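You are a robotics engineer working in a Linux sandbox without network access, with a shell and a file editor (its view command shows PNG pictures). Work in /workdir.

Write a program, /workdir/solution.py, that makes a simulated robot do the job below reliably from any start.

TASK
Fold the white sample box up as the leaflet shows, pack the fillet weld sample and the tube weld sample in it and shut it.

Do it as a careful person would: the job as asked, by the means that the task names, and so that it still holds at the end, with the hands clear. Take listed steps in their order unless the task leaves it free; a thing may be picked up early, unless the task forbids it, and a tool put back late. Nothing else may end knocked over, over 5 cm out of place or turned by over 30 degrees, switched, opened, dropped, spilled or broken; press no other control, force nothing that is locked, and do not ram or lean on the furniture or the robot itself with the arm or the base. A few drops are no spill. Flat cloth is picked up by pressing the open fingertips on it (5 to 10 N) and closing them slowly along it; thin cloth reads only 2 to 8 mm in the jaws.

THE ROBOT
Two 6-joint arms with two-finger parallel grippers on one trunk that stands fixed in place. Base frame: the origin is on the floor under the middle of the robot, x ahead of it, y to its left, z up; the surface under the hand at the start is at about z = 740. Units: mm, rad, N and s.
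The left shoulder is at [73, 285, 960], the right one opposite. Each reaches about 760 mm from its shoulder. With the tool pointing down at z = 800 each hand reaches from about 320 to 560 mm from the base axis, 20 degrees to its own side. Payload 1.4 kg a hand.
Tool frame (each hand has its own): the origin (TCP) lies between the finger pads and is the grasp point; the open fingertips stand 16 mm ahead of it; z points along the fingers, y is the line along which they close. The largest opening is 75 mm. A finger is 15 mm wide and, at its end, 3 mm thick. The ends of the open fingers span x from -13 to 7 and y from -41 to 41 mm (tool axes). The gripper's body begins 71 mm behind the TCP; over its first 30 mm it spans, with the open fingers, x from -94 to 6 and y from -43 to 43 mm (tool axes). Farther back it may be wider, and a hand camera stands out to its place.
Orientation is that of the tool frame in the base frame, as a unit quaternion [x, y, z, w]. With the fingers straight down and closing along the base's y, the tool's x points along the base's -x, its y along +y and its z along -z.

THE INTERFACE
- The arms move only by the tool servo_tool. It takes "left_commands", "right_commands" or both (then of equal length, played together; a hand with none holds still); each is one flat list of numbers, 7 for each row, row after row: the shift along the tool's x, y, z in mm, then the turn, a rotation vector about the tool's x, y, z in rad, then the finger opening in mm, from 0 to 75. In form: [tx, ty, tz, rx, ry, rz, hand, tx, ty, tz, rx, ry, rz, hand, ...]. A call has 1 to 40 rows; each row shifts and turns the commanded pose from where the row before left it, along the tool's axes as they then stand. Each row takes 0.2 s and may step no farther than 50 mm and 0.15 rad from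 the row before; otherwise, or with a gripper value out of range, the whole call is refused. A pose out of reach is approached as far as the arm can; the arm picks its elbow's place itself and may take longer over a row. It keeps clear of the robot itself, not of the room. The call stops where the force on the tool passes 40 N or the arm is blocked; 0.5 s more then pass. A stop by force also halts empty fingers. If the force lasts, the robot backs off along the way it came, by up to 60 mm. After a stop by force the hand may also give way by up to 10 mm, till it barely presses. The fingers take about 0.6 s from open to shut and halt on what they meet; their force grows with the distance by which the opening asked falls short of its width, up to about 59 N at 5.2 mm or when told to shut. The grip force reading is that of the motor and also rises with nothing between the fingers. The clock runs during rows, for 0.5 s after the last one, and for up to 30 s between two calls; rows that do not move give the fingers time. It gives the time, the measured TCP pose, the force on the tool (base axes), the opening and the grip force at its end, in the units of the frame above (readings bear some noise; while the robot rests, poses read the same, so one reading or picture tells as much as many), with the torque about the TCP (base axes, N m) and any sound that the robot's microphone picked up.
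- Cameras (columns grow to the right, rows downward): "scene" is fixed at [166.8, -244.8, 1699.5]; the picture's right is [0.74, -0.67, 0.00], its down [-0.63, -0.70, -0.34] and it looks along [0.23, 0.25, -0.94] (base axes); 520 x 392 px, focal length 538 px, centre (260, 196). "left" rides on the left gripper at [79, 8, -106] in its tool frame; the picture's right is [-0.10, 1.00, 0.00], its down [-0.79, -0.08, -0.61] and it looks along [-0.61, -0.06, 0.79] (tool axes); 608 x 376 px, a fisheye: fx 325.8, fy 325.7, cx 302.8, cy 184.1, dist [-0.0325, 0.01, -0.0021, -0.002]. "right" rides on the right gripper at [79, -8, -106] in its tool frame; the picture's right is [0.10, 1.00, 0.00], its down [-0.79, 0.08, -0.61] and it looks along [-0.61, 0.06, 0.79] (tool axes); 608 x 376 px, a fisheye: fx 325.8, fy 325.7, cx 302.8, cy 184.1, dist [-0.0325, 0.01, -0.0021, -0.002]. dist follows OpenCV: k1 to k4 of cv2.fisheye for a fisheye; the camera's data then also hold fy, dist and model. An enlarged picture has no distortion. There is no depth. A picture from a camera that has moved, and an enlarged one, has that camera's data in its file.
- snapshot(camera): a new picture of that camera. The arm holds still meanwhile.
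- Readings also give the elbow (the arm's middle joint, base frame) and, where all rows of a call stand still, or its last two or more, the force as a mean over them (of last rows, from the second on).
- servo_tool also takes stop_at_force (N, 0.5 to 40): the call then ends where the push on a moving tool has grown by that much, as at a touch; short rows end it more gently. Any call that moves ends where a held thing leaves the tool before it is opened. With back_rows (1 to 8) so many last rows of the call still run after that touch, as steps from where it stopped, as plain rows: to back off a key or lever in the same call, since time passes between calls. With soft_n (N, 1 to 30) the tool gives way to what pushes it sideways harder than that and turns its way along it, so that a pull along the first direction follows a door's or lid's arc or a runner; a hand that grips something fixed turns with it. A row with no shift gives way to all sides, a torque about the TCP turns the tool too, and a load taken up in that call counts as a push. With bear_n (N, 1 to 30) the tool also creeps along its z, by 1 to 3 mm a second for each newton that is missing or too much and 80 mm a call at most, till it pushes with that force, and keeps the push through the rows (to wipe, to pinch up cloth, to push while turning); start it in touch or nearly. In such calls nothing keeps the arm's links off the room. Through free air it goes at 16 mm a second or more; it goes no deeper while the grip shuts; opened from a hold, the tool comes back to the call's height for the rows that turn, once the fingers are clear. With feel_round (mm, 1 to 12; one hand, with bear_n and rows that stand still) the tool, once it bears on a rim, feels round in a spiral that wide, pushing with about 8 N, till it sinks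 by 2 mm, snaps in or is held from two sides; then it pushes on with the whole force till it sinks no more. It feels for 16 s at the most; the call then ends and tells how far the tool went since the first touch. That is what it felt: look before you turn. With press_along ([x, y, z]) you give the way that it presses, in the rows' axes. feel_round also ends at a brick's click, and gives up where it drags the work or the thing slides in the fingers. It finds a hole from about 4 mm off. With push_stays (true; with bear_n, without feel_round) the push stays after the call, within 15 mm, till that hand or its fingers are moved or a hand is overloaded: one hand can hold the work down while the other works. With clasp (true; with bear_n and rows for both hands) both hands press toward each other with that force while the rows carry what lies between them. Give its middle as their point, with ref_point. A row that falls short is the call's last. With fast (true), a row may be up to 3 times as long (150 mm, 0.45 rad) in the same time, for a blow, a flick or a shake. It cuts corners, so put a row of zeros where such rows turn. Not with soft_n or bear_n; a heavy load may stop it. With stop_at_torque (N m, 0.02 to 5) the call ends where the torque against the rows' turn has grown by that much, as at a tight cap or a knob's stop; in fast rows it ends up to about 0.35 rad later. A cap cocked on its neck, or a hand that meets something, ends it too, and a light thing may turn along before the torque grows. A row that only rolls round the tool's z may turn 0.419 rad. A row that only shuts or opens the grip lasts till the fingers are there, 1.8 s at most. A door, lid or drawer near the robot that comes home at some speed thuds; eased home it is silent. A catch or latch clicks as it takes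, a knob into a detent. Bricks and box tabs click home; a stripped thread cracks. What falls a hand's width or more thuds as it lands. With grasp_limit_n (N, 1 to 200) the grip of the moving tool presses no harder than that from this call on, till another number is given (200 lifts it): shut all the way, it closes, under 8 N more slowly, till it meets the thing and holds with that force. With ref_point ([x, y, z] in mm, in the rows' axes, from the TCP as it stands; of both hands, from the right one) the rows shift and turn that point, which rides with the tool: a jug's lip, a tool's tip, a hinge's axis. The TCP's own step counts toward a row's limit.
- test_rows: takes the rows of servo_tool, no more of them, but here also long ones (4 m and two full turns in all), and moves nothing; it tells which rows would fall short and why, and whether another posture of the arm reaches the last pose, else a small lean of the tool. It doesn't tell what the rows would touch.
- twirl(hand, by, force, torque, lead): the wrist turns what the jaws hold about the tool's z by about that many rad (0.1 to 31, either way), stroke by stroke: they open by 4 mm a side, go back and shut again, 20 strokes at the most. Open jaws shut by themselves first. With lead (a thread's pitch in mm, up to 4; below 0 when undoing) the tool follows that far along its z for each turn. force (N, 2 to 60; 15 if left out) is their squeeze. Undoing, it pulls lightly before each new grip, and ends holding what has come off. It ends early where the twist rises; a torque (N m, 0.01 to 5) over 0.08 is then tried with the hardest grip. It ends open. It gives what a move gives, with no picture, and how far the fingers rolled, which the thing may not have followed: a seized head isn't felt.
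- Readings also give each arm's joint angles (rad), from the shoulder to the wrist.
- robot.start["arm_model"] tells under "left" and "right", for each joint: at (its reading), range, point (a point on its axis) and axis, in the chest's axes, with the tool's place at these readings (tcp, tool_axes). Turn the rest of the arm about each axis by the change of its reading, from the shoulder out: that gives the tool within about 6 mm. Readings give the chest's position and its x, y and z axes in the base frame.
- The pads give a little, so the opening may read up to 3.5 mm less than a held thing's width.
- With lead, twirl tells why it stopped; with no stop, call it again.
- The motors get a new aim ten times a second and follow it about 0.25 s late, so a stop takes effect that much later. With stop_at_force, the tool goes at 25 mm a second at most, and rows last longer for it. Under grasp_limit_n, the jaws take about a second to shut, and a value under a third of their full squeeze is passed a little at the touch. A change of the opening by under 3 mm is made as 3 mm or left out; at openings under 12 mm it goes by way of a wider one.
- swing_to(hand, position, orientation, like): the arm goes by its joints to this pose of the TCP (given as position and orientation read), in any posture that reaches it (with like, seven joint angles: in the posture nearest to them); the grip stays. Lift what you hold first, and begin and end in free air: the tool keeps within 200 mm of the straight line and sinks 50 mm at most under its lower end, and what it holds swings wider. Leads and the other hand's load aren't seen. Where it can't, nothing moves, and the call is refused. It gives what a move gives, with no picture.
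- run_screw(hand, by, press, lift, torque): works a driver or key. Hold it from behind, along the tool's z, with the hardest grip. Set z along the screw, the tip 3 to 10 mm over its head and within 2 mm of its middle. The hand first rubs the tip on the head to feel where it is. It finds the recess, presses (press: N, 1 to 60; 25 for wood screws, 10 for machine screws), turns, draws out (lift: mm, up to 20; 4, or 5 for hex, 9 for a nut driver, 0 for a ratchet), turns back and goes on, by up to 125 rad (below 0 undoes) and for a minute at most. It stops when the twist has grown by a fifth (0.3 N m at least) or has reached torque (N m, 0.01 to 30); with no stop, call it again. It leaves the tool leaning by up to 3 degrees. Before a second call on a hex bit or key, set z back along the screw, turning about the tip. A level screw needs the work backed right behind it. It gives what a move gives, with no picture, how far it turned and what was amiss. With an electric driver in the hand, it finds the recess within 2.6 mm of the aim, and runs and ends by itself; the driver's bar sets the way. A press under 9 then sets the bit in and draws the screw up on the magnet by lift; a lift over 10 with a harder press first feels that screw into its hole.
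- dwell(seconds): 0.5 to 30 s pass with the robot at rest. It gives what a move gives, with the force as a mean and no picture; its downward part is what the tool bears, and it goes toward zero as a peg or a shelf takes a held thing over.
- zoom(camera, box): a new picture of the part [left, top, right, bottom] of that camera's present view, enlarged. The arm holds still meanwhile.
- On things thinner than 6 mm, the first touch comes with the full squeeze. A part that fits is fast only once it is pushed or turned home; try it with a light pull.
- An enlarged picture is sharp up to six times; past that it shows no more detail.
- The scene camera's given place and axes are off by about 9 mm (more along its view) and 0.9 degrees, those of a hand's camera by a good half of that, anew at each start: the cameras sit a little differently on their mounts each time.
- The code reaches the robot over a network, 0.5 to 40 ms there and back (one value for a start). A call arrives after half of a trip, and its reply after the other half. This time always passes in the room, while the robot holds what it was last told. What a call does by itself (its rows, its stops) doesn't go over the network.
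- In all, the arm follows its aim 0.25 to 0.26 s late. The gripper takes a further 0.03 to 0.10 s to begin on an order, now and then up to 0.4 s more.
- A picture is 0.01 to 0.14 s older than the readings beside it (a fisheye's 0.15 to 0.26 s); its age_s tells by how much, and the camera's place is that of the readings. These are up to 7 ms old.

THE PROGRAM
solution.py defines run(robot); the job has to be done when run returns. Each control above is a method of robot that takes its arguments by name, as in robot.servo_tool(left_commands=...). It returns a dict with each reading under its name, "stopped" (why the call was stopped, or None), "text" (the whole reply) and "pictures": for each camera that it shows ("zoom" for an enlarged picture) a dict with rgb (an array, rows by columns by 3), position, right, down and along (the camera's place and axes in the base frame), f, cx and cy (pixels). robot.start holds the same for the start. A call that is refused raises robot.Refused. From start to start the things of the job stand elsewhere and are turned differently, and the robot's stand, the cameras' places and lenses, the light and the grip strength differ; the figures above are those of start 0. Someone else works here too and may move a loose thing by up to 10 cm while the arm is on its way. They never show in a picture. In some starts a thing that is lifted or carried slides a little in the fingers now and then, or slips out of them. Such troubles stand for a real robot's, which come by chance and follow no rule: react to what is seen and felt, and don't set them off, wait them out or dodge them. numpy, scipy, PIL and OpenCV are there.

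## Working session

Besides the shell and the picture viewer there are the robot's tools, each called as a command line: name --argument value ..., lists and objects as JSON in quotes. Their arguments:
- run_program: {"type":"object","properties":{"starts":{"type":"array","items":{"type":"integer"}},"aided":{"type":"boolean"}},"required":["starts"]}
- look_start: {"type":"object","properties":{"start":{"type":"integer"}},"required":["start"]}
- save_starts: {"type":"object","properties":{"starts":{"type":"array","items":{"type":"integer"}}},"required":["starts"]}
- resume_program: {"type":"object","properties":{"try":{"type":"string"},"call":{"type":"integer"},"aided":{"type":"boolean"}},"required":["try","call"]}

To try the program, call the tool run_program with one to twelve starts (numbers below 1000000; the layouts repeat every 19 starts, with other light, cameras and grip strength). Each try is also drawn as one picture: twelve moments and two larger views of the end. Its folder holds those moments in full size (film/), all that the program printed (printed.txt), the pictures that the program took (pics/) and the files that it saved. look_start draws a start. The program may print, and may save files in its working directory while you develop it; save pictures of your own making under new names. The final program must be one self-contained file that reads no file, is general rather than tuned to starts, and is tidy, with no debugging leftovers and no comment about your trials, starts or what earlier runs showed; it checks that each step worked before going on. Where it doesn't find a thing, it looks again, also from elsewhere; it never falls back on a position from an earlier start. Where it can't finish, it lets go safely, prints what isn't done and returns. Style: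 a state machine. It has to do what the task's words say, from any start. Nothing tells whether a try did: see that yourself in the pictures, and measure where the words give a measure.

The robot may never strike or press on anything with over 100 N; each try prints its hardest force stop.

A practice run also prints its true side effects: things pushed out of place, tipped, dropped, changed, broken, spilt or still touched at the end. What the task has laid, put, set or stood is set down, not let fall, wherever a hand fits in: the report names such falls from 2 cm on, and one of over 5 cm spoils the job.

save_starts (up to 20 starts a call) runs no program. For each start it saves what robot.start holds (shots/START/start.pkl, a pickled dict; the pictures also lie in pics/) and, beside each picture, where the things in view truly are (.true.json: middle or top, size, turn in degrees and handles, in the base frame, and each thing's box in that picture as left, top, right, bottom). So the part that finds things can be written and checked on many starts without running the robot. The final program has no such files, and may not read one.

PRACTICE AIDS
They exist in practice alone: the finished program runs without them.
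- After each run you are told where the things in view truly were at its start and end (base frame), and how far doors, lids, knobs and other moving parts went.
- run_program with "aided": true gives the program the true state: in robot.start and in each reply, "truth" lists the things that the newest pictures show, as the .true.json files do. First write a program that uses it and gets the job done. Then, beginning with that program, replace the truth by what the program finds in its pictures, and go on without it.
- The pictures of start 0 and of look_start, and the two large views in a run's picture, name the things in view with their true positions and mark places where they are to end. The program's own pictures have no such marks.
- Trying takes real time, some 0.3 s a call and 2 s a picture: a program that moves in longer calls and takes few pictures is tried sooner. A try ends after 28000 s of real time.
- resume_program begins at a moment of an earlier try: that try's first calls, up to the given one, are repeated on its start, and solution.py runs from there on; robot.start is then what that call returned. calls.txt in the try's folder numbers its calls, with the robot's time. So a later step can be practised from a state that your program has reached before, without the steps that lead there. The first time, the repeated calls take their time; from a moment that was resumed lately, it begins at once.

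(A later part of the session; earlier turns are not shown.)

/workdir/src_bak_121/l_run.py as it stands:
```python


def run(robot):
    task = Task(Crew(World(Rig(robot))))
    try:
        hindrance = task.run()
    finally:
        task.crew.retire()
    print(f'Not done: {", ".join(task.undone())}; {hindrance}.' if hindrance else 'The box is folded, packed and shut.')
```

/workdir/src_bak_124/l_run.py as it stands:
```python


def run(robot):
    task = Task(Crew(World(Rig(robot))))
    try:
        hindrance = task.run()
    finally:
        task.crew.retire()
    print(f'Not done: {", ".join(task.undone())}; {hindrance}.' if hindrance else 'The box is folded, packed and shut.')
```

```bash
cd /workdir && cat src/k_task.py src/l_run.py
```

```text
# ---- The job.

MOST_TRIES = collections.defaultdict(lambda: 8, survey=7, inspect=150, fold=12, pack=14)
MOST_MISHAPS = 5  # In a row.


class Task:
    """The state machine: each state is a method, and the next one follows from what was last seen."""

    def __init__(self, crew):
        self.crew, self.world, self.rig = crew, crew.world, crew.rig
        self.tries, self.put_off = collections.Counter(), set()
        self.locked, self.checked, self.failed_carries, self.in_the_way = False, False, 0, []

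    def next_state(self):
        if not self.world.found:
            return self.survey,
        if self.world.unclear:
            return self.inspect,
        due = self.due()
        return next((state for state in due if state not in self.put_off), (self.survey,)) if due else None

    def due(self):
        """The states that could come next, in the leaflet's order."""
        world, angles = self.world, self.world.angles
        turned = angles['back'] + angles['lid']
        if turned > 172:
            return [] if self.checked else [(self.check_lid,)]
        if turned > 30:
            return [(self.spread, side) for side in self.in_the_way] + [(self.shut_lid,)]
        if sides := self.sides_due():
            return sides
        ears = self.ears_due()
        if not self.locked:
            return ears + self.front_due() * all(state[1] in BACK_EARS for state in ears)
        if len(world.packed) < len(KINDS):
            return ears + [(self.pack,) if world.loose else (self.survey,)]
        return ears + self.flaps_due() or [(self.raise_lid,) if lid_corner(angles)[2] < 22 else (self.shut_lid,)]

    def sides_due(self):
        angles, states = self.world.angles, []
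        for side in SIDES:
            bare = max(angles[ear] for ear in side.panels[1:]) < 20
            if angles[side.crease] < (88 - 2 * self.tries[self.fold_side, side] if bare else 65):
                states.append((self.fold_side, side))
        return states

    def ears_due(self):
        angles, states = self.world.angles, []
        for ear in BACK_EARS + FRONT_EARS * (not self.locked):
            if angles[ear.name] < 42:
                states.append((self.turn_ear, ear))
            elif angles[ear.name] < 87 - self.tries[self.squash_ear, ear]:
                states.append((self.squash_ear, ear))
        return states

    def front_due(self):
        angles = self.world.angles
        if angles['front'] < 15:
            return [(self.fold, FRONT)]
        return [(self.nudge, side) for side in SIDES if angles[side.crease] < 85
                and self.tries[self.nudge, side] <= self.tries[self.roll_front,]] + [(self.roll_front,)]

    def flaps_due(self):
        """A wing passes its side wall by little more than a millimetre, so it has to stand square."""
        angles, states = self.world.angles, []
        for wing in WINGS:
            if angles[wing.crease] < 75:
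                states.append((self.fold, wing))
            elif angles[wing.crease] < 89.2 - 0.8 * self.tries[self.square, wing] and not self.tries[self.raise_lid,]:
                states.append((self.square, wing))
        if angles[TUCK.crease] < 60 - 2 * self.tries[self.fold, TUCK]:
            states.append((self.fold, TUCK))
        return states

    def survey(self):
        """Looks the table over with the fixed camera and with both hands, and the box from near by."""
        crew, world = self.crew, self.world
        crew.release()
        if self.tries[self.survey,] > 1 and not world.found:
            world.nudged(60.0, 20.0)
        for hand in HANDS:
            crew.withdraw(hand)
        self.glance('scene')
        for hand in HANDS:
            for T in LOOKOUTS[hand]:
                rows = crew.route(hand, T, 75.0)[1]
                if rows:
                    crew.follow(hand, rows)
                    self.glance(hand)
            if world.found:
                any(crew.looks(hand, here=False))
            self.glance('scene')
            crew.withdraw(hand)
        world.table.wall_in(np.array([ROOT * [1, SIDE[hand], 1] for hand in HANDS] + [T[:3, 3] for T in STANDBY.values()]))

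    def glance(self, camera):
        self.world.look(camera)
        if self.world.found:
            self.world.spot(camera, survey=True)

    def inspect(self):
        self.crew.inspect(self.crew.worker)
        if self.world.loose:
            self.world.spot(self.crew.worker)

    def fold(self, flap):
        start = self.world.angles[flap.crease]
        if math.radians(start) * flap.places[0][1] < 12:
            done = lift(self.crew, flap.lift_job())
        else:
            done = push(self.crew, flap.push_job(start))
        self.world.expect(flap.crease, rest_after(flap.top) if done else start, 30.0)
        if flap is FRONT:
            for crease in ('top', 'inner'):
                self.world.bent(crease, 2.0)
        elif flap.crease in LID_PANELS:  # The other hand has pressed the lid flat.
            for crease in LID_PANELS[:2]:
                self.world.expect(crease, 0.0, 0.3 + abs(self.world.angles[crease]) / 2)
        return done

    def fold_side(self, side):
        if self.fold(side):
            for ear in side.panels[1:]:
                self.world.expect(ear, -25.0, 20.0)

    def square(self, wing):
        self.fold(wing)

    def spread(self, side):
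        self.in_the_way.remove(side)
        play(self.crew, side.spread_job())
        self.world.bent(side.crease, 1.0)

    def nudge(self, side):
        play(self.crew, side.nudge_job(self.world.angles[side.crease]))
        self.world.bent(side.crease, 4.0)

    def turn_ear(self, ear):
        play(self.crew, ear.turn_job(self.world.angles))
        self.world.expect(ear.name, 60.0, 30.0)
        self.world.bent(ear.wall, 3.0)

    def squash_ear(self, ear):
        squash(self.crew, ear.squash_job(self.world.angles))
        self.world.expect(ear.name, 90.0, 30.0)
        self.world.bent(ear.wall, 3.0)

    def roll_front(self):
        crew, world, angles = self.crew, self.world, self.world.angles
        if angles['front'] < 80:  # No tab is in its slot.
            self.rig.clicks = 0
        stroke = crew.prepare(roll_job(angles['front'], angles['top'] + angles['inner']))
        try:
            roll(crew, stroke)
        finally:
            self.locked, crew.worked = self.rig.clicks >= TABS, []
            for crease, angle in zip(ROLL, (90.0, 86.0, 94.0, 90.0, 90.0) if self.locked else (52.0, 45.0, 45.0)):
                world.expect(crease, angle, 1.5 if self.locked else 30.0)
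            for side in SIDES:
                world.expect(side.crease, *(89.5, 0.5) if self.locked else (angles[side.crease], 4.0))

    def pack(self):
        crew, world = self.crew, self.world
        crew.release()
        thing = min(world.loose[:len(KINDS) - len(world.packed)], key=lambda thing: KINDS.index(thing.kind))
        if world.in_box(thing):
            return self.stow(thing)
        plan = plan_carry(crew, thing)
        if (not plan or self.failed_carries > 1) and (place := packing_place(crew, thing)) is not None:
            self.failed_carries = 0
            crew.shunt(place)
        elif plan:
            self.fetch(thing, plan)
        else:
            raise NoRoom(f'no hand can pack the {thing.kind.name}')

    def stow(self, thing):
        """Makes sure of a sample that has slipped from the fingers into the box, and slides it clear of the walls."""
        crew, world = self.crew, self.world
        seen = sight(crew, crew.nearer_hand(), thing)
        world.loose = [other for other in world.loose if not world.in_box(other)]
        if seen and world.in_box(seen) and not world.counted(seen):
            inside = seen.moved(inv(world.box))
            if np.linalg.norm(crowding(inside)) < 1 or self.tries[self.pack,] == MOST_TRIES['pack']:
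                world.packed.append(inside)
            else:
                play(crew, slide_job(inside))
                crew.release()
                seek(crew, crew.worker, world.box[:3, 3])

    def fetch(self, thing, plan):
        crew, world, hand = self.crew, self.world, plan.hand
        crew.withdraw(OTHER[hand])
        crew.travel(hand, hovering(thing.T @ plan.pick, SIGHT_HEIGHT), PICK_OPENING)
        there, seen = self.rig.goal[hand], sight(crew, hand, thing)
        if seen and np.linalg.norm(Sample(thing.kind, seen.T).points() - thing.points(), axis=1).max() > 25:
            return
        world.loose = [other for other in world.loose if other.distance(seen or thing) > 1]
        if seen is None:
            return
        if self.rig.goal[hand] is not there:
            crew.travel(hand, hovering(seen.T @ plan.pick, SIGHT_HEIGHT), PICK_OPENING)
        self.failed_carries += 1
        if carry(crew, seen, plan):
            self.failed_carries = 0
            world.packed.append(Sample(seen.kind, plan.berth))
            lying = sight(crew, hand, world.packed[-1].moved(world.box))
            if lying and lying.distance(world.packed[-1].moved(world.box)) < 40:
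                world.packed[-1].T = inv(world.box) @ lying.T
        else:
            seek(crew, hand, world.tool(hand)[:3, 3] * [1, 1, 0] + TABLE * UP)

    def raise_lid(self):
        lift(self.crew, raise_job())
        for crease in ('back', 'lid'):
            self.world.expect(crease, 5.0, 30.0)

    def shut_lid(self):
        crew, world = self.crew, self.world
        world.gaping, flap = False, world.angles['flap']
        inside = shut(crew, close_job(world.angles['back'], world.angles['lid']))
        self.in_the_way = [] if inside else list(SIDES)
        for crease in LID_PANELS[2:]:
            world.expect(crease, 88.0 if inside else world.angles[crease], 1.5)
        world.nudged(10.0, 3.0)
        for crease in ('back', 'lid'):
            world.expect(crease, 90.0 if inside else 50.0, 100.0)
        for hand in (crew.worker, OTHER[crew.worker]):
            crew.withdraw(hand)
        world.look('scene')
        self.inspect()
        if world.angles['back'] + world.angles['lid'] < 140:
            world.expect('flap', flap, 10.0)

    def check_lid(self):
        """Looks down on the box from two places: an open one has much the same outline, but shows the samples."""
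        crew, world, clear = self.crew, self.world, 0
        crew.worker = crew.nearer_hand()
        for fits in crew.looks(crew.worker, apply(world.box, RIM * UP), here=False):
            if any(world.in_box(thing) for thing in world.spot(crew.worker)):
                world.gaping = True
                for crease in ('back', 'lid'):
                    world.expect(crease, 20.0, 100.0)
                break
            if (clear := clear + fits) == 2:
                break
        self.checked = clear > 0 and not world.gaping and world.angles['back'] + world.angles['lid'] > 172

    def undone(self):
        parts = (('folding the box', self.locked), ('packing the samples', len(self.world.packed) == len(KINDS)),
                 ('shutting the lid', self.checked))
        return [part for part, done in parts if not done]

    def run(self):
        """Goes from state to state; returns what kept it from finishing, or None."""
        mishaps = []
        while state := self.next_state():
            action, *things = state
            name = action.__name__
            self.tries[state] += 1
            if self.tries[state] > MOST_TRIES[name] or len(mishaps) > MOST_MISHAPS:
                return f'{name.replace("_", " ")} failed' + ''.join(f' ({mishap})' for mishap in mishaps[-1:])
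            try:
                action(*things)
                self.crew.worked = []
                if name != 'inspect':
                    mishaps, self.put_off = [], set()
            except NoRoom as trouble:
                mishaps.append(trouble)
                self.tries[state] -= 1
                self.put_off.add(state)
            except Exception as trouble:  # A move was stopped or refused, or could not be worked out.
                mishaps.append(trouble)
                self.crew.back_off()
        return None


def run(robot):
    task = Task(Crew(World(Rig(robot))))
    try:
        hindrance = task.run()
    except Exception as trouble:
        hindrance = f'the hands could not back off ({trouble})'
    task.crew.retire()
    print(f'Not done: {", ".join(task.undone())}; {hindrance}.' if hindrance else 'The box is folded, packed and shut.')
```

```bash
cd /workdir && cat src/a_base.py src/b_rig.py
```

```text
"""Folds a roll-end mailer box as its leaflet shows, packs two weld samples in it and shuts it.

The order is: both sides up, the four ears in, the front wall up and rolled over its ears till the tabs click, the samples in,
the lid's wings and flap in, the lid over and its flap tucked behind the front wall. Card springs back, so each crease is
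overfolded and then looked at; Task, the state machine, picks each step from what was last seen.

Units are mm, N and s; angles are in degrees for creases and in rad for joints and turns of the box. The box frame has its
origin in the middle of the box's floor, with y toward the lid and z up.
"""
import collections
import contextlib
import copy
import itertools
import math
import re

import cv2
import numpy as np
from scipy import ndimage
from scipy.spatial.transform import Rotation


# ---- Geometry.

LENGTHWISE, CROSSWISE, UP = np.eye(3)


def unit(v):
    v = np.asarray(v, float)
    return v / np.linalg.norm(v)


def dot(a, b):
    return np.sum(a * b, -1)


def cross(a, b):
    a, b = np.asarray(a, float), np.asarray(b, float)
    return a[..., [1, 2, 0]] * b[..., [2, 0, 1]] - a[..., [2, 0, 1]] * b[..., [1, 2, 0]]


def level(azimuth):
    return np.stack([np.cos(azimuth), np.sin(azimuth), 0.0 * azimuth], -1)


def tipped(out, angle):
    """Straight up, tipped toward out by an angle."""
    angle = np.asarray(angle)[..., None]
    return out * np.sin(angle) + UP * np.cos(angle)


def rot(vec):
    return cv2.Rodrigues(np.asarray(vec, float))[0]


def about(axis, degrees):
    return rot(np.asarray(axis, float) * math.radians(degrees))


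def rotvec(R):
    return Rotation.from_matrix(R).as_rotvec()


def pose(R=None, p=(0, 0, 0)):
    T = np.eye(4)
    if R is not None:
        T[:3, :3] = R
    T[:3, 3] = p
    return T


def inv(T):
    return pose(T[:3, :3].T, -T[:3, :3].T @ T[:3, 3])


def apply(T, P):
    return np.asarray(P, float) @ T[:3, :3].T + T[:3, 3]


def aim(along, closing):
    """Tool orientation with the fingers along one direction, closing along the other."""
    z = unit(along)
    y = unit(np.asarray(closing, float) - z * np.dot(closing, z))
    return np.column_stack([cross(y, z), y, z])


def blend(A, B, s):
    turn = rotvec(A[:3, :3].T @ B[:3, :3])
    return pose(A[:3, :3] @ rot(s * turn), A[:3, 3] + s * (B[:3, 3] - A[:3, 3]))


def wrap(a):
    return (a + math.pi) % (2 * math.pi) - math.pi


# ---- The arms' joints.

SIDE = {'left': 1.0, 'right': -1.0}
JOINT_LOW = np.array([-2.583, -1.536, 0.035, -1.536, 0.035, -2.059])
JOINT_HIGH = np.array([3.019, 2.059, 3.054, 1.536, 3.107, 2.059])
ROOT = np.array([60.0, 300.0, 960.0])
SHOULDER, UPPER_ARM, FOREARM, FOREARM_BEND, WRIST, HAND, CRANK = 20.0, 264.0, 252.25, 0.2402, 74.0, 166.35, 44.1


def joints_for(hand, T):
    """The six joint angles for tool poses, and how many mm of stretch the arm has left."""
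    s, x, z = SIDE[hand], T[..., :3, 0], T[..., :3, 2]
    knuckle = T[..., :3, 3] - HAND * z - CRANK * x - ROOT * [1, s, 1]
    azimuth = np.arctan2(knuckle[..., 1], knuckle[..., 0])
    out, across = level(azimuth), level(azimuth + math.pi / 2)
    pitch = np.arctan2(dot(z, out), z[..., 2]) % (2 * math.pi)
    r = dot(knuckle, out) - SHOULDER - WRIST * np.sin(pitch)
    h = knuckle[..., 2] - WRIST * np.cos(pitch)
    d = np.hypot(r, h)
    bend = np.arccos(np.clip((d * d - UPPER_ARM ** 2 - FOREARM ** 2) / (2 * UPPER_ARM * FOREARM), -1, 1))
    shoulder = np.arctan2(r, h) - np.arctan2(FOREARM * np.sin(bend), UPPER_ARM + FOREARM * np.cos(bend))
    elbow = bend + FOREARM_BEND
    ahead = tipped(out, pitch + math.pi / 2)
    roll = np.arctan2(dot(x, cross(z, ahead)), dot(x, ahead))
    yaw = math.pi / 2 + s * np.arcsin(np.clip(dot(z, across), -1, 1))
    return np.stack([-s * azimuth, shoulder, elbow, pitch - shoulder - elbow, yaw, -s * roll], -1), UPPER_ARM + FOREARM - d


def arm_at(hand, q):
    """For joint angles: the tool's pose, points on the six joint axes, and their directions."""
    s = SIDE[hand]
    out, across = level(-s * q[..., 0]), level(math.pi / 2 - s * q[..., 0])
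    root = ROOT * [1, s, 1] + 0 * out
    shoulder = root + SHOULDER * out
    elbow = shoulder + UPPER_ARM * tipped(out, q[..., 1])
    wrist = elbow + FOREARM * tipped(out, q[..., 1] + q[..., 2] - FOREARM_BEND)
    pitch = q[..., 1:4].sum(-1)
    link, ahead = tipped(out, pitch), tipped(out, pitch + math.pi / 2)
    knuckle = wrist + WRIST * link
    z = link * np.sin(q[..., 4:5]) - s * across * np.cos(q[..., 4:5])
    x = ahead * np.cos(q[..., 5:]) - s * cross(z, ahead) * np.sin(q[..., 5:])
    T = np.zeros(q.shape[:-1] + (4, 4))
    T[..., :3, :] = np.stack([x, cross(z, x), z, knuckle + HAND * z + CRANK * x], -1)
    T[..., 3, 3] = 1
    return (T, np.stack([root, shoulder, elbow, wrist, knuckle, knuckle], -2),
            np.stack([-s * UP + 0 * out, across, across, across, -s * ahead, -s * z], -2))


def joint_axes(hand, T):
    return arm_at(hand, joints_for(hand, T)[0])[1:]


# ---- The rig: stops and pushes become rows of servo_tool.

HANDS = ('left', 'right')
# How far each joint comes to rest behind its command, going down and going up.
LAG_LOW = np.radians([-0.22, -0.75, -0.75, -0.15, -0.25, -0.45])
LAG_HIGH = np.radians([0.22, 0.75, 0.30, 0.45, 0.25, 0.45])
LAG_GAIN = 4.0
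STIFFNESS = np.array([80.0, 80.0, 80.0, 10.0, 10.0, 10.0]) * 1000  # N mm / rad
MOST_OFFSET = 108.0  # A command much farther than this from the hand counts as blocked.
TIP = np.array([-1.5, 0.0, 16.5])
NO_PUSH = np.zeros(3)


class Trouble(Exception):
    """A step cannot be done as planned."""


class NoRoom(Trouble):
    """The arms cannot get at a step as things lie."""


class NoWay(Trouble):
    """A hand cannot get to a pose through free air."""


class Way:
    """A stop on a hand's way: tool pose, finger opening, the force to put on the world, mm a row to get there,
    and the point of the tool that pushes."""

    def __init__(self, T, opening=None, push=NO_PUSH, pace=30.0, point=TIP):
        self.T, self.opening, self.push, self.pace, self.point = T, opening, np.asarray(push, float), pace, point

    def changed(self, shift=(0, 0, 0), push=0.0):
        return Way(pose(p=shift) @ self.T, self.opening, self.push + push, self.pace, self.point)


def turned_about(point, vec):
    R = rot(vec)
    return pose(R, point - R @ point)


def tip_jacobian(hand, q, point=TIP):
    T, points, axes = arm_at(hand, q)
    tip = dot(T[..., :3, :3], point[..., None, :]) + T[..., :3, 3]
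    return cross(axes, tip[..., None, :] - points)


def loaded(hand, q, push, point=TIP):
    """The joint command that makes a point of the tool push with a force while the joints stand at q."""
    return q + dot(tip_jacobian(hand, q, point), push[..., None, :]) / STIFFNESS


def spare_turn(q):
    """How far the joints are from their ends, in half degrees, which weigh like mm of clearance."""
    return 2 * np.degrees(np.minimum(q - JOINT_LOW, JOINT_HIGH - q)).min(-1)


def in_reach(hand, rows, spare=2.0):
    q, stretch = joints_for(hand, np.array([row.T for row in rows]))
    return np.minimum(2 * stretch, spare_turn(q)).min() >= spare


class Rig:
    """The two arms, driven by absolute poses in terms of their readings, with the joints' friction led."""

    def __init__(self, robot):
        self.robot = robot
        self.at, self.width, self.joints = {}, {}, {}
        self.read(robot.start)
        self.goal = {h: self.at[h].copy() for h in HANDS}
        self.cmd = {h: self.at[h].copy() for h in HANDS}
        self.lead = {h: np.zeros(6) for h in HANDS}
        self.trim = {h: np.zeros(6) for h in HANDS}
        self.push = {h: NO_PUSH for h in HANDS}
        self.opening = {h: float(self.width[h]) for h in HANDS}
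        self.clicks = 0

    def read(self, reply):
        self.reply = reply
        for h in HANDS:
            if h + '_position' in reply:
                self.at[h] = pose(Rotation.from_quat(reply[h + '_orientation']).as_matrix(), reply[h + '_position'])
                self.width[h] = reply[h + '_width']
                self.joints[h] = np.delete(reply[h + '_joint angles'], 2)

    def row(self, hand, way):
        q = joints_for(hand, way.T)[0]
        change = wrap(q - joints_for(hand, self.goal[hand])[0])
        self.lead[hand] = np.clip(self.lead[hand] + LAG_GAIN * change, LAG_LOW, LAG_HIGH)
        self.trim[hand] = self.trim[hand] * math.exp(-np.abs(change).max() / 0.5)
        bent = loaded(hand, q, way.push, way.point) - q
        bent *= MOST_OFFSET / max(MOST_OFFSET, np.linalg.norm(arm_at(hand, q + bent)[0][:3, 3] - way.T[:3, 3]))
        step = inv(self.cmd[hand]) @ arm_at(hand, q + bent + self.lead[hand] + self.trim[hand])[0]
        shift, turn = step[:3, 3], rotvec(step[:3, :3])
        shift = shift * min(1.0, 49.5 / max(np.linalg.norm(shift), 1e-9))
        turn = turn * min(1.0, 0.149 / max(np.linalg.norm(turn), 1e-9))
        self.cmd[hand] = self.cmd[hand] @ pose(rot(turn), shift)
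        self.goal[hand], self.opening[hand], self.push[hand] = way.T.copy(), way.opening, way.push
        return [float(v) for v in (*shift, *turn, min(75.0, max(0.0, way.opening)))]

    def play(self, tracks, rest=1, **options):
        """Plays rows given as {hand: [Way, ...]}; returns why it stopped, or None."""
        for h, track in tracks.items():
            if not in_reach(h, track):
                raise Trouble(f'the {h} hand cannot reach')
        first, count, halts = 0, max(len(t) for t in tracks.values()) + rest, 0
        while first < count:
            span = range(first, min(first + 40, count))
            commands = {h + '_commands': [v for i in span for v in self.row(h, track[min(i, len(track) - 1)])]
                        for h, track in tracks.items()}
            self.read(self.robot.servo_tool(**commands, **options))
            self.clicks += sum(line.count('click') for line in self.reply['text'].splitlines() if 'heard' in line)
            stop, short = self.reply['stopped'], [h for h in tracks if f'{h} hand out of reach' in self.reply['text']]
            for h in HANDS if stop else short:
                self.lose_track(h)
            row = re.search(r'row (\d+).*left the tool', stop or '')
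            if row and halts < 3:  # Card that springs off the fingers is no reason to stop.
                first, halts = first + max(int(row[1]) - 2, 0), halts + 1
            elif stop or short:
                return stop or 'out of reach'
            else:
                first = span.stop
        return None

    def could_play(self, tracks):
        """Asks the robot whether these rows are clear of its own body and within its reach; nothing moves."""
        trial, commands = copy.copy(self), {}
        vars(trial).update({name: dict(value) for name, value in vars(self).items() if isinstance(value, dict)})
        for h, track in tracks.items():
            last, rows, stride = self.cmd[h], [], math.ceil(len(track) / 40)
            for left, way in zip(range(len(track) - 1, -1, -1), track):
                opening = trial.row(h, way)[-1]
                if left % stride == 0:
                    step, last = inv(last) @ trial.cmd[h], trial.cmd[h]
                    rows += [float(v) for v in (*step[:3, 3], *rotvec(step[:3, :3]), opening)]
            commands[h + '_commands'] = rows
        try:
            return 'would fall short' not in self.robot.test_rows(**commands)['text']
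        except self.robot.Refused:
            return False

    def lose_track(self, hand):
        """The robot has put its own command in place of ours: start again from the readings."""
        self.goal[hand], self.push[hand], self.trim[hand] = self.at[hand].copy(), NO_PUSH, np.zeros(6)
        self.cmd[hand] = arm_at(hand, joints_for(hand, self.at[hand])[0] + self.lead[hand])[0]

    def track(self, hand, ways):
        """Rows from the last goal through these stops."""
        rows = []
        last = Way(self.goal[hand], self.opening[hand], self.push[hand])
        for way in ways:
            opening = last.opening if way.opening is None else way.opening
            shift = np.linalg.norm(way.T[:3, 3] - last.T[:3, 3]) + abs(opening - last.opening) / 2
            angle = np.linalg.norm(rotvec(last.T[:3, :3].T @ way.T[:3, :3]))
            n = math.ceil(max(1, shift / way.pace, angle / 0.12, np.linalg.norm(way.push - last.push) / 2.5))
            rows += [Way(blend(last.T, way.T, s), last.opening + s * (opening - last.opening),
                         last.push + s * (way.push - last.push), point=way.point) for s in np.arange(1, n + 1) / n]
            last = rows[-1]
        return rows

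    def move(self, hand, *ways, rest=1, **options):
        return self.play({hand: self.track(hand, ways)}, rest, **options)

    def miss(self, hand):
        return self.goal[hand][:3, 3] - self.at[hand][:3, 3]

    def settle(self, hand, within=1.0, tries=3):
        """In free air, takes out what friction has left between the goal and the readings."""
        for _ in range(tries):
            goal, miss = self.goal[hand], np.linalg.norm(self.miss(hand))
            if miss > 6 or np.linalg.norm(rotvec(goal[:3, :3].T @ self.at[hand][:3, :3])) > 0.03:
                self.lose_track(hand)
                self.move(hand, Way(goal))
                continue
            if miss < within:
                break
            error = wrap(joints_for(hand, self.goal[hand])[0] - joints_for(hand, self.at[hand])[0])
            lead = np.clip(self.lead[hand] + LAG_GAIN * error, LAG_LOW, LAG_HIGH)
            self.trim[hand] = self.trim[hand] + 0.8 * error * (np.abs(lead - self.lead[hand]) < np.abs(error))
            self.lead[hand] = lead
            self.move(hand, Way(self.goal[hand]))

    def snap(self, camera):
        self.reply = self.robot.snapshot(camera=camera)
        return self.reply['pictures'][camera]
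```

```bash
cd /workdir && sed -n 1,330p src/g_crew.py
```

```text
# ---- Two hands at work: one holds the box, the other makes a stroke.

OTHER = {'left': 'right', 'right': 'left'}
STANDBY = {h: pose(aim(-UP, [0, 1, 0]), [290, 330 * SIDE[h], 950]) for h in HANDS}
LOOKOUTS = {h: [pose(about(CROSSWISE, -tilt) @ aim(-UP, CROSSWISE), (x, y * SIDE[h], z))
                for x, y, z, tilt in ((290, 330, 990, 0), (320, 130, 990, 0), (400, 260, 1060, 22))] for h in HANDS}
VIEW_DISTANCE = 125.0
HOLD_FORCE, DRAG_FORCE, TABLE_GRIP = 23.0, 8.0, 0.42
GUIDE_GAIN = np.array([0.12, 0.12, 0.35])  # N / mm
EASY, DRAG_COST = 20.0, 5.0
BETWEEN_ARMS = np.array([380.0, 0.0])
PLACES = np.array([(x, y, math.radians(yaw)) for x in range(300, 501, 25) for y in range(-175, 246, 35)
                   for yaw in range(-60, 61, 15)])
STEPS = np.array([(x, y, math.radians(yaw)) for x in range(-60, 61, 15) for y in range(-60, 61, 20) for yaw in (-8, 0, 8)])
DRAG_SPOTS = [(0, 0, 0), (30, 40, 0.5), (-30, 40, 0.5), (30, -40, 0.5), (-30, -40, 0.5)]
ROLL = ['front', 'top', 'inner', 'front ear+', 'front ear-']
FINGER_END = np.array([(x, y, z) for z, back, thick in ((16, -13, 3.2), (-8, -24, 9), (-24, -39, 16)) for x in (back, 7)
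                       for y in (0, thick)], float)


def finger_at(place, R, opening=0.0, finger=0):
    """The tool pose that puts the end of one finger's pad (finger 1 or -1, or 0 for between them) at a place."""
    return pose(R, place - R @ (TIP + [0, finger * opening / 2, -0.5]))


def against(place, normal, R, opening, finger, gap=0.0):
    """The tool pose at which a finger (0: both, shut), its end as high as a place, stands a gap off a steep plane there."""
    T = finger_at(place, R, opening, finger)
    hull = np.vstack([(FINGER_END + [0, opening / 2, 0]) * [1, s, 1] for s in ((finger,) if finger else (1, -1))])
    away = normal * [1, 1, 0] / (1 - normal[2] ** 2)
    return pose(p=away * (gap - dot(apply(T, hull) - place, normal).min())) @ T


def holding_turns():
    """Orientations for a shut hand that presses down, and what each costs."""
    turns, costs = [], []
    for lean in (0, 18, 32, 45):
        for toward in np.arange(0, 360, 30) if lean else (0,):
            for roll in np.radians(np.arange(0, 360, 30)):
                turns.append(about(level(math.radians(toward)), lean) @ aim(-UP, level(roll)))
                costs.append((lean / 22) ** 2)
    return np.array(turns), np.array(costs)


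HOLD_TURNS, HOLD_COSTS = holding_turns()


def hovering(T, height, along=0.4):
    """A pose drawn back till it is this much higher: straight up (along = 0), along its fingers (1) or in between."""
    back = (1 - along) * UP - along * T[..., :3, 2]
    T = T.copy()
    T[..., :3, 3] += back * height / back[..., 2:]
    return T


def hover(opening):
    """How high over a hold a hand comes and goes, and how far along its fingers."""
    return (50, 1.0) if opening else (70, 0.0)


def heading(way, later):
    return unit(apply(later.T, TIP) - apply(way.T, TIP))


def raised(hand, T, height):
    """A pose lifted to a height over the table, and drawn toward the arm's root as far as its reach demands."""
    T = pose(p=(0, 0, max(0, TABLE + height - T[2, 3]))) @ T
    home = unit((ROOT * [1, SIDE[hand], 1] - T[:3, 3]) * [1, 1, 0])
    for _ in range(4):
        T = pose(p=home * max(0, 20 - joints_for(hand, T)[1])) @ T
    return T


def remoteness(places, place):
    """How far the box's ends move between places, roughly."""
    return np.linalg.norm((places - place) * [1, 1, 170], axis=-1)


def detours(hand, start, goal):
    """Poses to pass through between two others, the plainest first."""
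    yield []
    pairs = [[raised(hand, T, height) for T in (start, goal)] for height in (130, 190, 260)]
    yield from pairs
    yield from ([a, STANDBY[hand], b] for a, b in pairs)
    ends = joints_for(hand, np.array([start, goal, STANDBY[hand]]))[0]
    dice = np.random.default_rng(0)
    for k in range(60):
        q = dice.dirichlet([1, 1, 0.7]) @ ends + dice.normal(0, [0.2, 0.15, 0.15, 0.25, 0.25, 0.5])
        middle = raised(hand, arm_at(hand, np.clip(q, JOINT_LOW + 0.3, JOINT_HIGH - 0.3))[0], 110)
        yield [pairs[0][0]] * (k % 2) + [middle] + [pairs[0][1]] * (k // 2 % 2)


def joint_path(hand, stops):
    """Tool poses, a row apart, on the way by the joints from stop to stop."""
    q = []
    for a, b in zip(stops, stops[1:]):
        T = arm_at(hand, np.linspace(a, b, 9))[0]
        shift = np.linalg.norm(np.diff(T[:, :3, 3], axis=0), axis=1).max()
        turn = np.linalg.norm(rotvec(np.swapaxes(T[:-1, :3, :3], 1, 2) @ T[1:, :3, :3]), axis=1).max()
        q += list(np.linspace(a, b, 1 + math.ceil(8 * max(shift / 36, turn / 0.12, 1e-3)))[1:])
    return arm_at(hand, np.array(q))[0]


class Stroke:
    """One way of doing a move: a hand, a cost and phases, lists of stops in the box frame from above the work to clear of it."""

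    def __init__(self, hand, cost, *phases):
        self.hand, self.cost, self.phases = hand, cost, phases
        self.ways = [way for phase in phases for way in phase]
        self.style = (hand, *np.round(self.ways[0].T[:3, :3].ravel(), 1))

    def twist(self, pivots):
        """The most that the stroke twists the box about each of these points (N mm)."""
        tips, pushes = np.array([apply(way.T, way.point) for way in self.ways]), np.array([way.push for way in self.ways])
        return np.abs(cross(tips - pivots[:, None], pushes)[..., 2]).max(1)


class Holds:
    """Tool poses in the box frame at which a hand could hold the box, with their costs.

    The hand comes with its fingers this far open, shuts them and pushes; the panels that it touches are no obstacles.
    It must also have room when it is shifted by any of its later moves."""

    def __init__(self, T, cost, push, opening=0.0, touched=()):
        self.T, self.cost, self.push, self.opening, self.touched = np.array(T), np.array(cost), push, opening, list(touched)
        self.later = []


def pressing(spots, push=-HOLD_FORCE * UP, height=CARD + 1, turns=slice(None)):
    """Shut fingertips on the card at one of these spots (x, y, cost)."""
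    T = [pose(R, (x, y, height) - R @ TIP) for x, y, _ in spots for R in HOLD_TURNS[turns]]
    return Holds(T, [spot[2] + cost for spot in spots for cost in HOLD_COSTS[turns]], push, 0.0, ROLL * (height > 20))


def pinching(angles, walls, alongs, force):
    """The fingers on both faces of one of these standing walls, at one of these places along it."""
    frames, T, costs = panel_poses(angles), [], []
    for wall, finger, along, (slant, cost) in itertools.product(walls, (1, -1), alongs,
                                                                both_ways((14, 0.5), (28, 1.5), (42, 3.5))):
        point, axis = (np.array([*v, 0.0]) for v in PANELS[wall][1:3])
        out = cross(UP, axis)
        place = point + 38 * out + along * np.abs(axis) + 3.3 * (wall == 'front') * UP
        T.append(frames[wall] @ finger_at(place, about(UP, slant) @ aim(-out, finger * UP)))
        costs.append(cost + abs(along - alongs[0]) / 60)
    return Holds(T, costs, -force * UP, 44.0, list(walls) + ROLL * ('front' in walls))


class Job:
    """Strokes that would each do a move, the ways to hold the box meanwhile, the panels touched and the angles passed.

    A touchy job fails if the box turns under the hold."""

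    def __init__(self, strokes, holds, worked, sweep=(), touchy=False):
        self.strokes, self.holds, self.worked, self.sweep, self.touchy = strokes, holds, worked, sweep, touchy
        self.margin, self.refused = 0.0, []
        work = np.mean([stroke.ways[len(stroke.ways) // 2].T[:2, 3] for stroke in strokes], 0)
        self.place = np.array([*(BETWEEN_ARMS - (work + holds.T[:, :2, 3].mean(0)) / 2), 0.0])


class Hold:
    """A hand that holds the box down; T is its true pose in the box frame, anchor its readings there."""

    def __init__(self, hand, T, push, opening):
        self.hand, self.T, self.push, self.opening, self.anchor = hand, T, push, opening, None

    def over(self, height=None):
        usual, along = hover(self.opening)
        return hovering(self.T, height or usual, along)


class Crew:
    """Both hands at work on the box: one holds it down while the other makes strokes."""

    def __init__(self, world):
        self.world, self.rig = world, world.rig
        self.hold, self.worker, self.worked, self.made = None, 'right', [], collections.defaultdict(list)

    def poses(self, hand, ways):
        B = self.world.box
        return Poses(self.world, hand, B @ np.array([w.T for w in ways]), np.array([w.opening for w in ways], float),
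                     np.array([w.push for w in ways]) @ B[:3, :3].T, np.array([w.point for w in ways]))

    def readings(self, hand, ways):
        B = self.world.box
        return [Way(self.world.reading_for(hand, B @ w.T), w.opening, B[:3, :3] @ w.push, w.pace, w.point) for w in ways]

    def card(self, but=(), **changes):
        """Points on the standing panels and on what is packed."""
        world = self.world
        return apply(world.box,
                     np.vstack([card_points({**world.angles, **changes}, but)] + [thing.points() for thing in world.packed]))

    def price(self, job, stroke):
        """A stroke's cost; one that was made before gives way to others."""
        return stroke.cost + 5 * sum(style == stroke.style for style, _ in self.made[job.worked[0]])

    def swept(self, job):
        """Points that the card passes in a job, in the box frame."""
        points = np.vstack([self.card(job.holds.touched, **angles) for angles in [{}, *job.sweep]])
        return apply(inv(self.world.box), points[np.unique(points.round(), axis=0, return_index=True)[1]])

    def place_cost(self, job, places, swept):
        """The cost of doing a job with the box at these places: near the robot's platform, or where it was often tried."""
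        tried = sum(remoteness(places, place) < 45 for _, place in self.made[job.worked[0]])
        cramped = np.array([tightness(platform_gap(apply(box_pose(place), swept)) + 5) for place in places])
        return 6 * np.maximum(tried - 1, 0) + cramped

    def free_holds(self, hand, holds, card):
        """The holds that are free of everything but the other hand: box poses, Poses, costs."""
        T, cost = holds.T, holds.cost + 6
        if self.hold and self.hold.hand == hand and np.array_equal(self.hold.push, holds.push):
            cost = cost - 6 * (np.abs(T - self.hold.T).max((1, 2)) < 1e-6)
        poses = Poses(self.world, hand, self.world.box @ T, holds.opening / 2, self.world.box[:3, :3] @ holds.push)
        poses.room = np.minimum.reduce([poses.room, self.world.table.depth(poses.T[:, :3, :3] @ TIP + poses.T[:, :3, 3]) - 25,
                                        3 * arm_room(self.world, hand, hovering(poses.T, *hover(holds.opening)))])
        keep = np.argsort(cost + tightness(poses.room))[:min(700, np.sum(poses.room > 0))]
        poses = poses.pick(keep)
        poses.room = np.minimum.reduce([poses.room, poses.gap_to(card, 4), poses.gap_to(self.world.clutter)])
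        for shift in holds.later:
            poses.room = np.minimum(poses.room,
                                    Poses(self.world, hand, self.world.box @ pose(p=shift) @ T[keep], 0.0, NO_PUSH).room + 4)
        free = poses.room > 0
        return T[keep][free], poses.pick(free), cost[keep][free]

    def choose(self, job):
        """The cost of the roomiest stroke for a job, the stroke, and a hold to go with it."""
        card, swept = self.card(job.worked), self.swept(job)
        ranked, here = [], self.place_cost(job, self.world.belief.x[None, BOX], swept)[0]
        for stroke in job.strokes:
            poses = self.poses(stroke.hand, stroke.ways)
            room = poses.room.min()
            if room > 0:
                room = min(room, poses.gap_to(card, 8).min(), poses.gap_to(self.world.clutter).min())
            if room > 0:
                ranked.append((here + self.price(job, stroke) + tightness(room, job.margin), stroke, poses))
        best, holds = (np.inf, None, None), {}
        for own, stroke, poses in sorted(ranked, key=lambda entry: entry[0])[:14]:
            if own >= best[0]:
                break
            hand = OTHER[stroke.hand]
            if hand not in holds:
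                holds[hand] = self.free_holds(hand, job.holds, apply(self.world.box, swept))
            T, held, cost = holds[hand]
            if len(T):
                twist = (stroke.twist(T[:, :3, 3]) / 220) ** 2
                room = np.minimum(held.room, held.gap_from(poses))
                total = own + cost + twist + job.touchy * twist ** 2 + tightness(room, job.margin)
                for style, refused in job.refused:
                    apart = np.linalg.norm((T - refused) * [60, 60, 60, 1], axis=(1, 2))
                    total += (4 + 12 * (style == stroke.style)) * np.exp(-apart / 80)
                if total.min() < best[0]:
                    best = (total.min(), stroke, Hold(hand, T[total.argmin()], job.holds.push, job.holds.opening))
        return best

    def better_place(self, job, to_beat):
        """The place (x, y, turn) for the box that makes most room for a job, or None if none beats a cost."""
        world, home = self.world, self.world.belief.x[BOX].copy()
        if self.standing_walls():
            places = np.vstack([PLACES, home + STEPS])
        else:
            places = np.vstack([PLACES[PLACES[:, 2] == 0] + [0, 0, home[2]], home + STEPS[STEPS[:, 2] == 0]])
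        effort = DRAG_COST + remoteness(places, home) / 40 + world.slide_cost(places)
        places, effort = places[np.isfinite(effort)], effort[np.isfinite(effort)]
        boxes, own = np.array([box_pose(place) for place in places]).reshape(-1, 1, 4, 4), np.full(len(places), np.inf)
        for stroke in job.strokes:
            T = boxes @ np.array([w.T for w in stroke.ways[::3]])
            room = arm_room(world, stroke.hand, T.reshape(-1, 4, 4)).reshape(T.shape[:2]).min(1)
            own = np.minimum(own, self.price(job, stroke) + tightness(room))
        own += self.place_cost(job, places, self.swept(job)[::5])
        hope = own + effort + remoteness(places, job.place) / 15
        best, tried = (to_beat, None), np.array([home])
        for k in np.argsort(hope):
            if len(tried) > (12 if best[0] < 35 else 30):
                break
            if own[k] + effort[k] + 6 < best[0] and remoteness(tried, places[k]).min() > 35:
                tried = np.vstack([tried, places[k]])
                world.belief.x[BOX] = places[k]
                best = min(best, (self.choose(job)[0] + effort[k], places[k]), key=lambda entry: entry[0])
        world.belief.x[BOX] = home
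        return best[1]

    def standing_walls(self):
        return [name for name in ('side+', 'side-', 'front') if self.world.angles[name] > 70]

    def shunt(self, place):
        """Slides and turns the box over the table by a standing wall."""
        world, home, best = self.world, self.world.belief.x[BOX].copy(), (np.inf, None)
        self.release()
        boxes = np.array([box_pose(x) for x in np.linspace(home, place, 2 + int(remoteness(place, home) / 25))])
        for hand, wall in itertools.product(HANDS, self.standing_walls()):
            holds = pinching(world.angles, [wall], (0, 30, -30), 1.0)
            card = self.card(holds.touched)
            for T, cost in zip(holds.T, holds.cost):
                hold = Hold(hand, T, holds.push, holds.opening)
                poses = Poses(world, hand, np.concatenate([boxes @ T, boxes[[0, -1]] @ hold.over()]), hold.opening, NO_PUSH)
                room = poses.room.min()
                if room > 0:
                    room = min(room, poses.pick([0]).gap_to(card, 8)[0], poses.gap_to(world.clutter).min())
                best = min(best, (cost + tightness(room), hold), key=lambda entry: entry[0])
        hold = best[1]
        if hold is None:
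            if remoteness(place, home) < 50:
                raise Trouble('no hand can move the box')
            return self.shunt((home + place) / 2)
        if not self.take_hold(hold):
            return
        hand = hold.hand
        held = inv(world.tool(hand)) @ world.box
        self.rig.move(hand, *[Way(world.reading_for(hand, B @ inv(held)), 0.0, -UP, 14) for B in boxes[1:]], rest=2)
        B = world.tool(hand) @ held
        world.belief.x[BOX] = B[0, 3], B[1, 3], math.atan2(B[1, 0], B[0, 0])
        world.nudged(4.0, 2.0)
        hold.anchor = self.rig.at[hand].copy()
        self.let_go()
        self.inspect(hand)

    def drag(self, place):
        """Slides the flat blank over the table under one hand's fingertips."""
        world, best = self.world, (np.inf, None)
        shift = (place - world.belief.x[BOX]) * [1, 1, 0]
        self.release()
        for hand in HANDS:
            T, poses, cost = self.free_holds(hand, pressing(DRAG_SPOTS, -DRAG_FORCE * UP), self.card())
            for part in (0.5, 1.0):
                later = Poses(world, hand, pose(p=part * shift) @ poses.T, 0.0,
                              -DRAG_FORCE * UP + TABLE_GRIP * DRAG_FORCE * unit(shift))
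                poses.room = np.minimum.reduce([poses.room, later.room, later.gap_to(world.clutter)])
            total = cost + tightness(poses.room)
```

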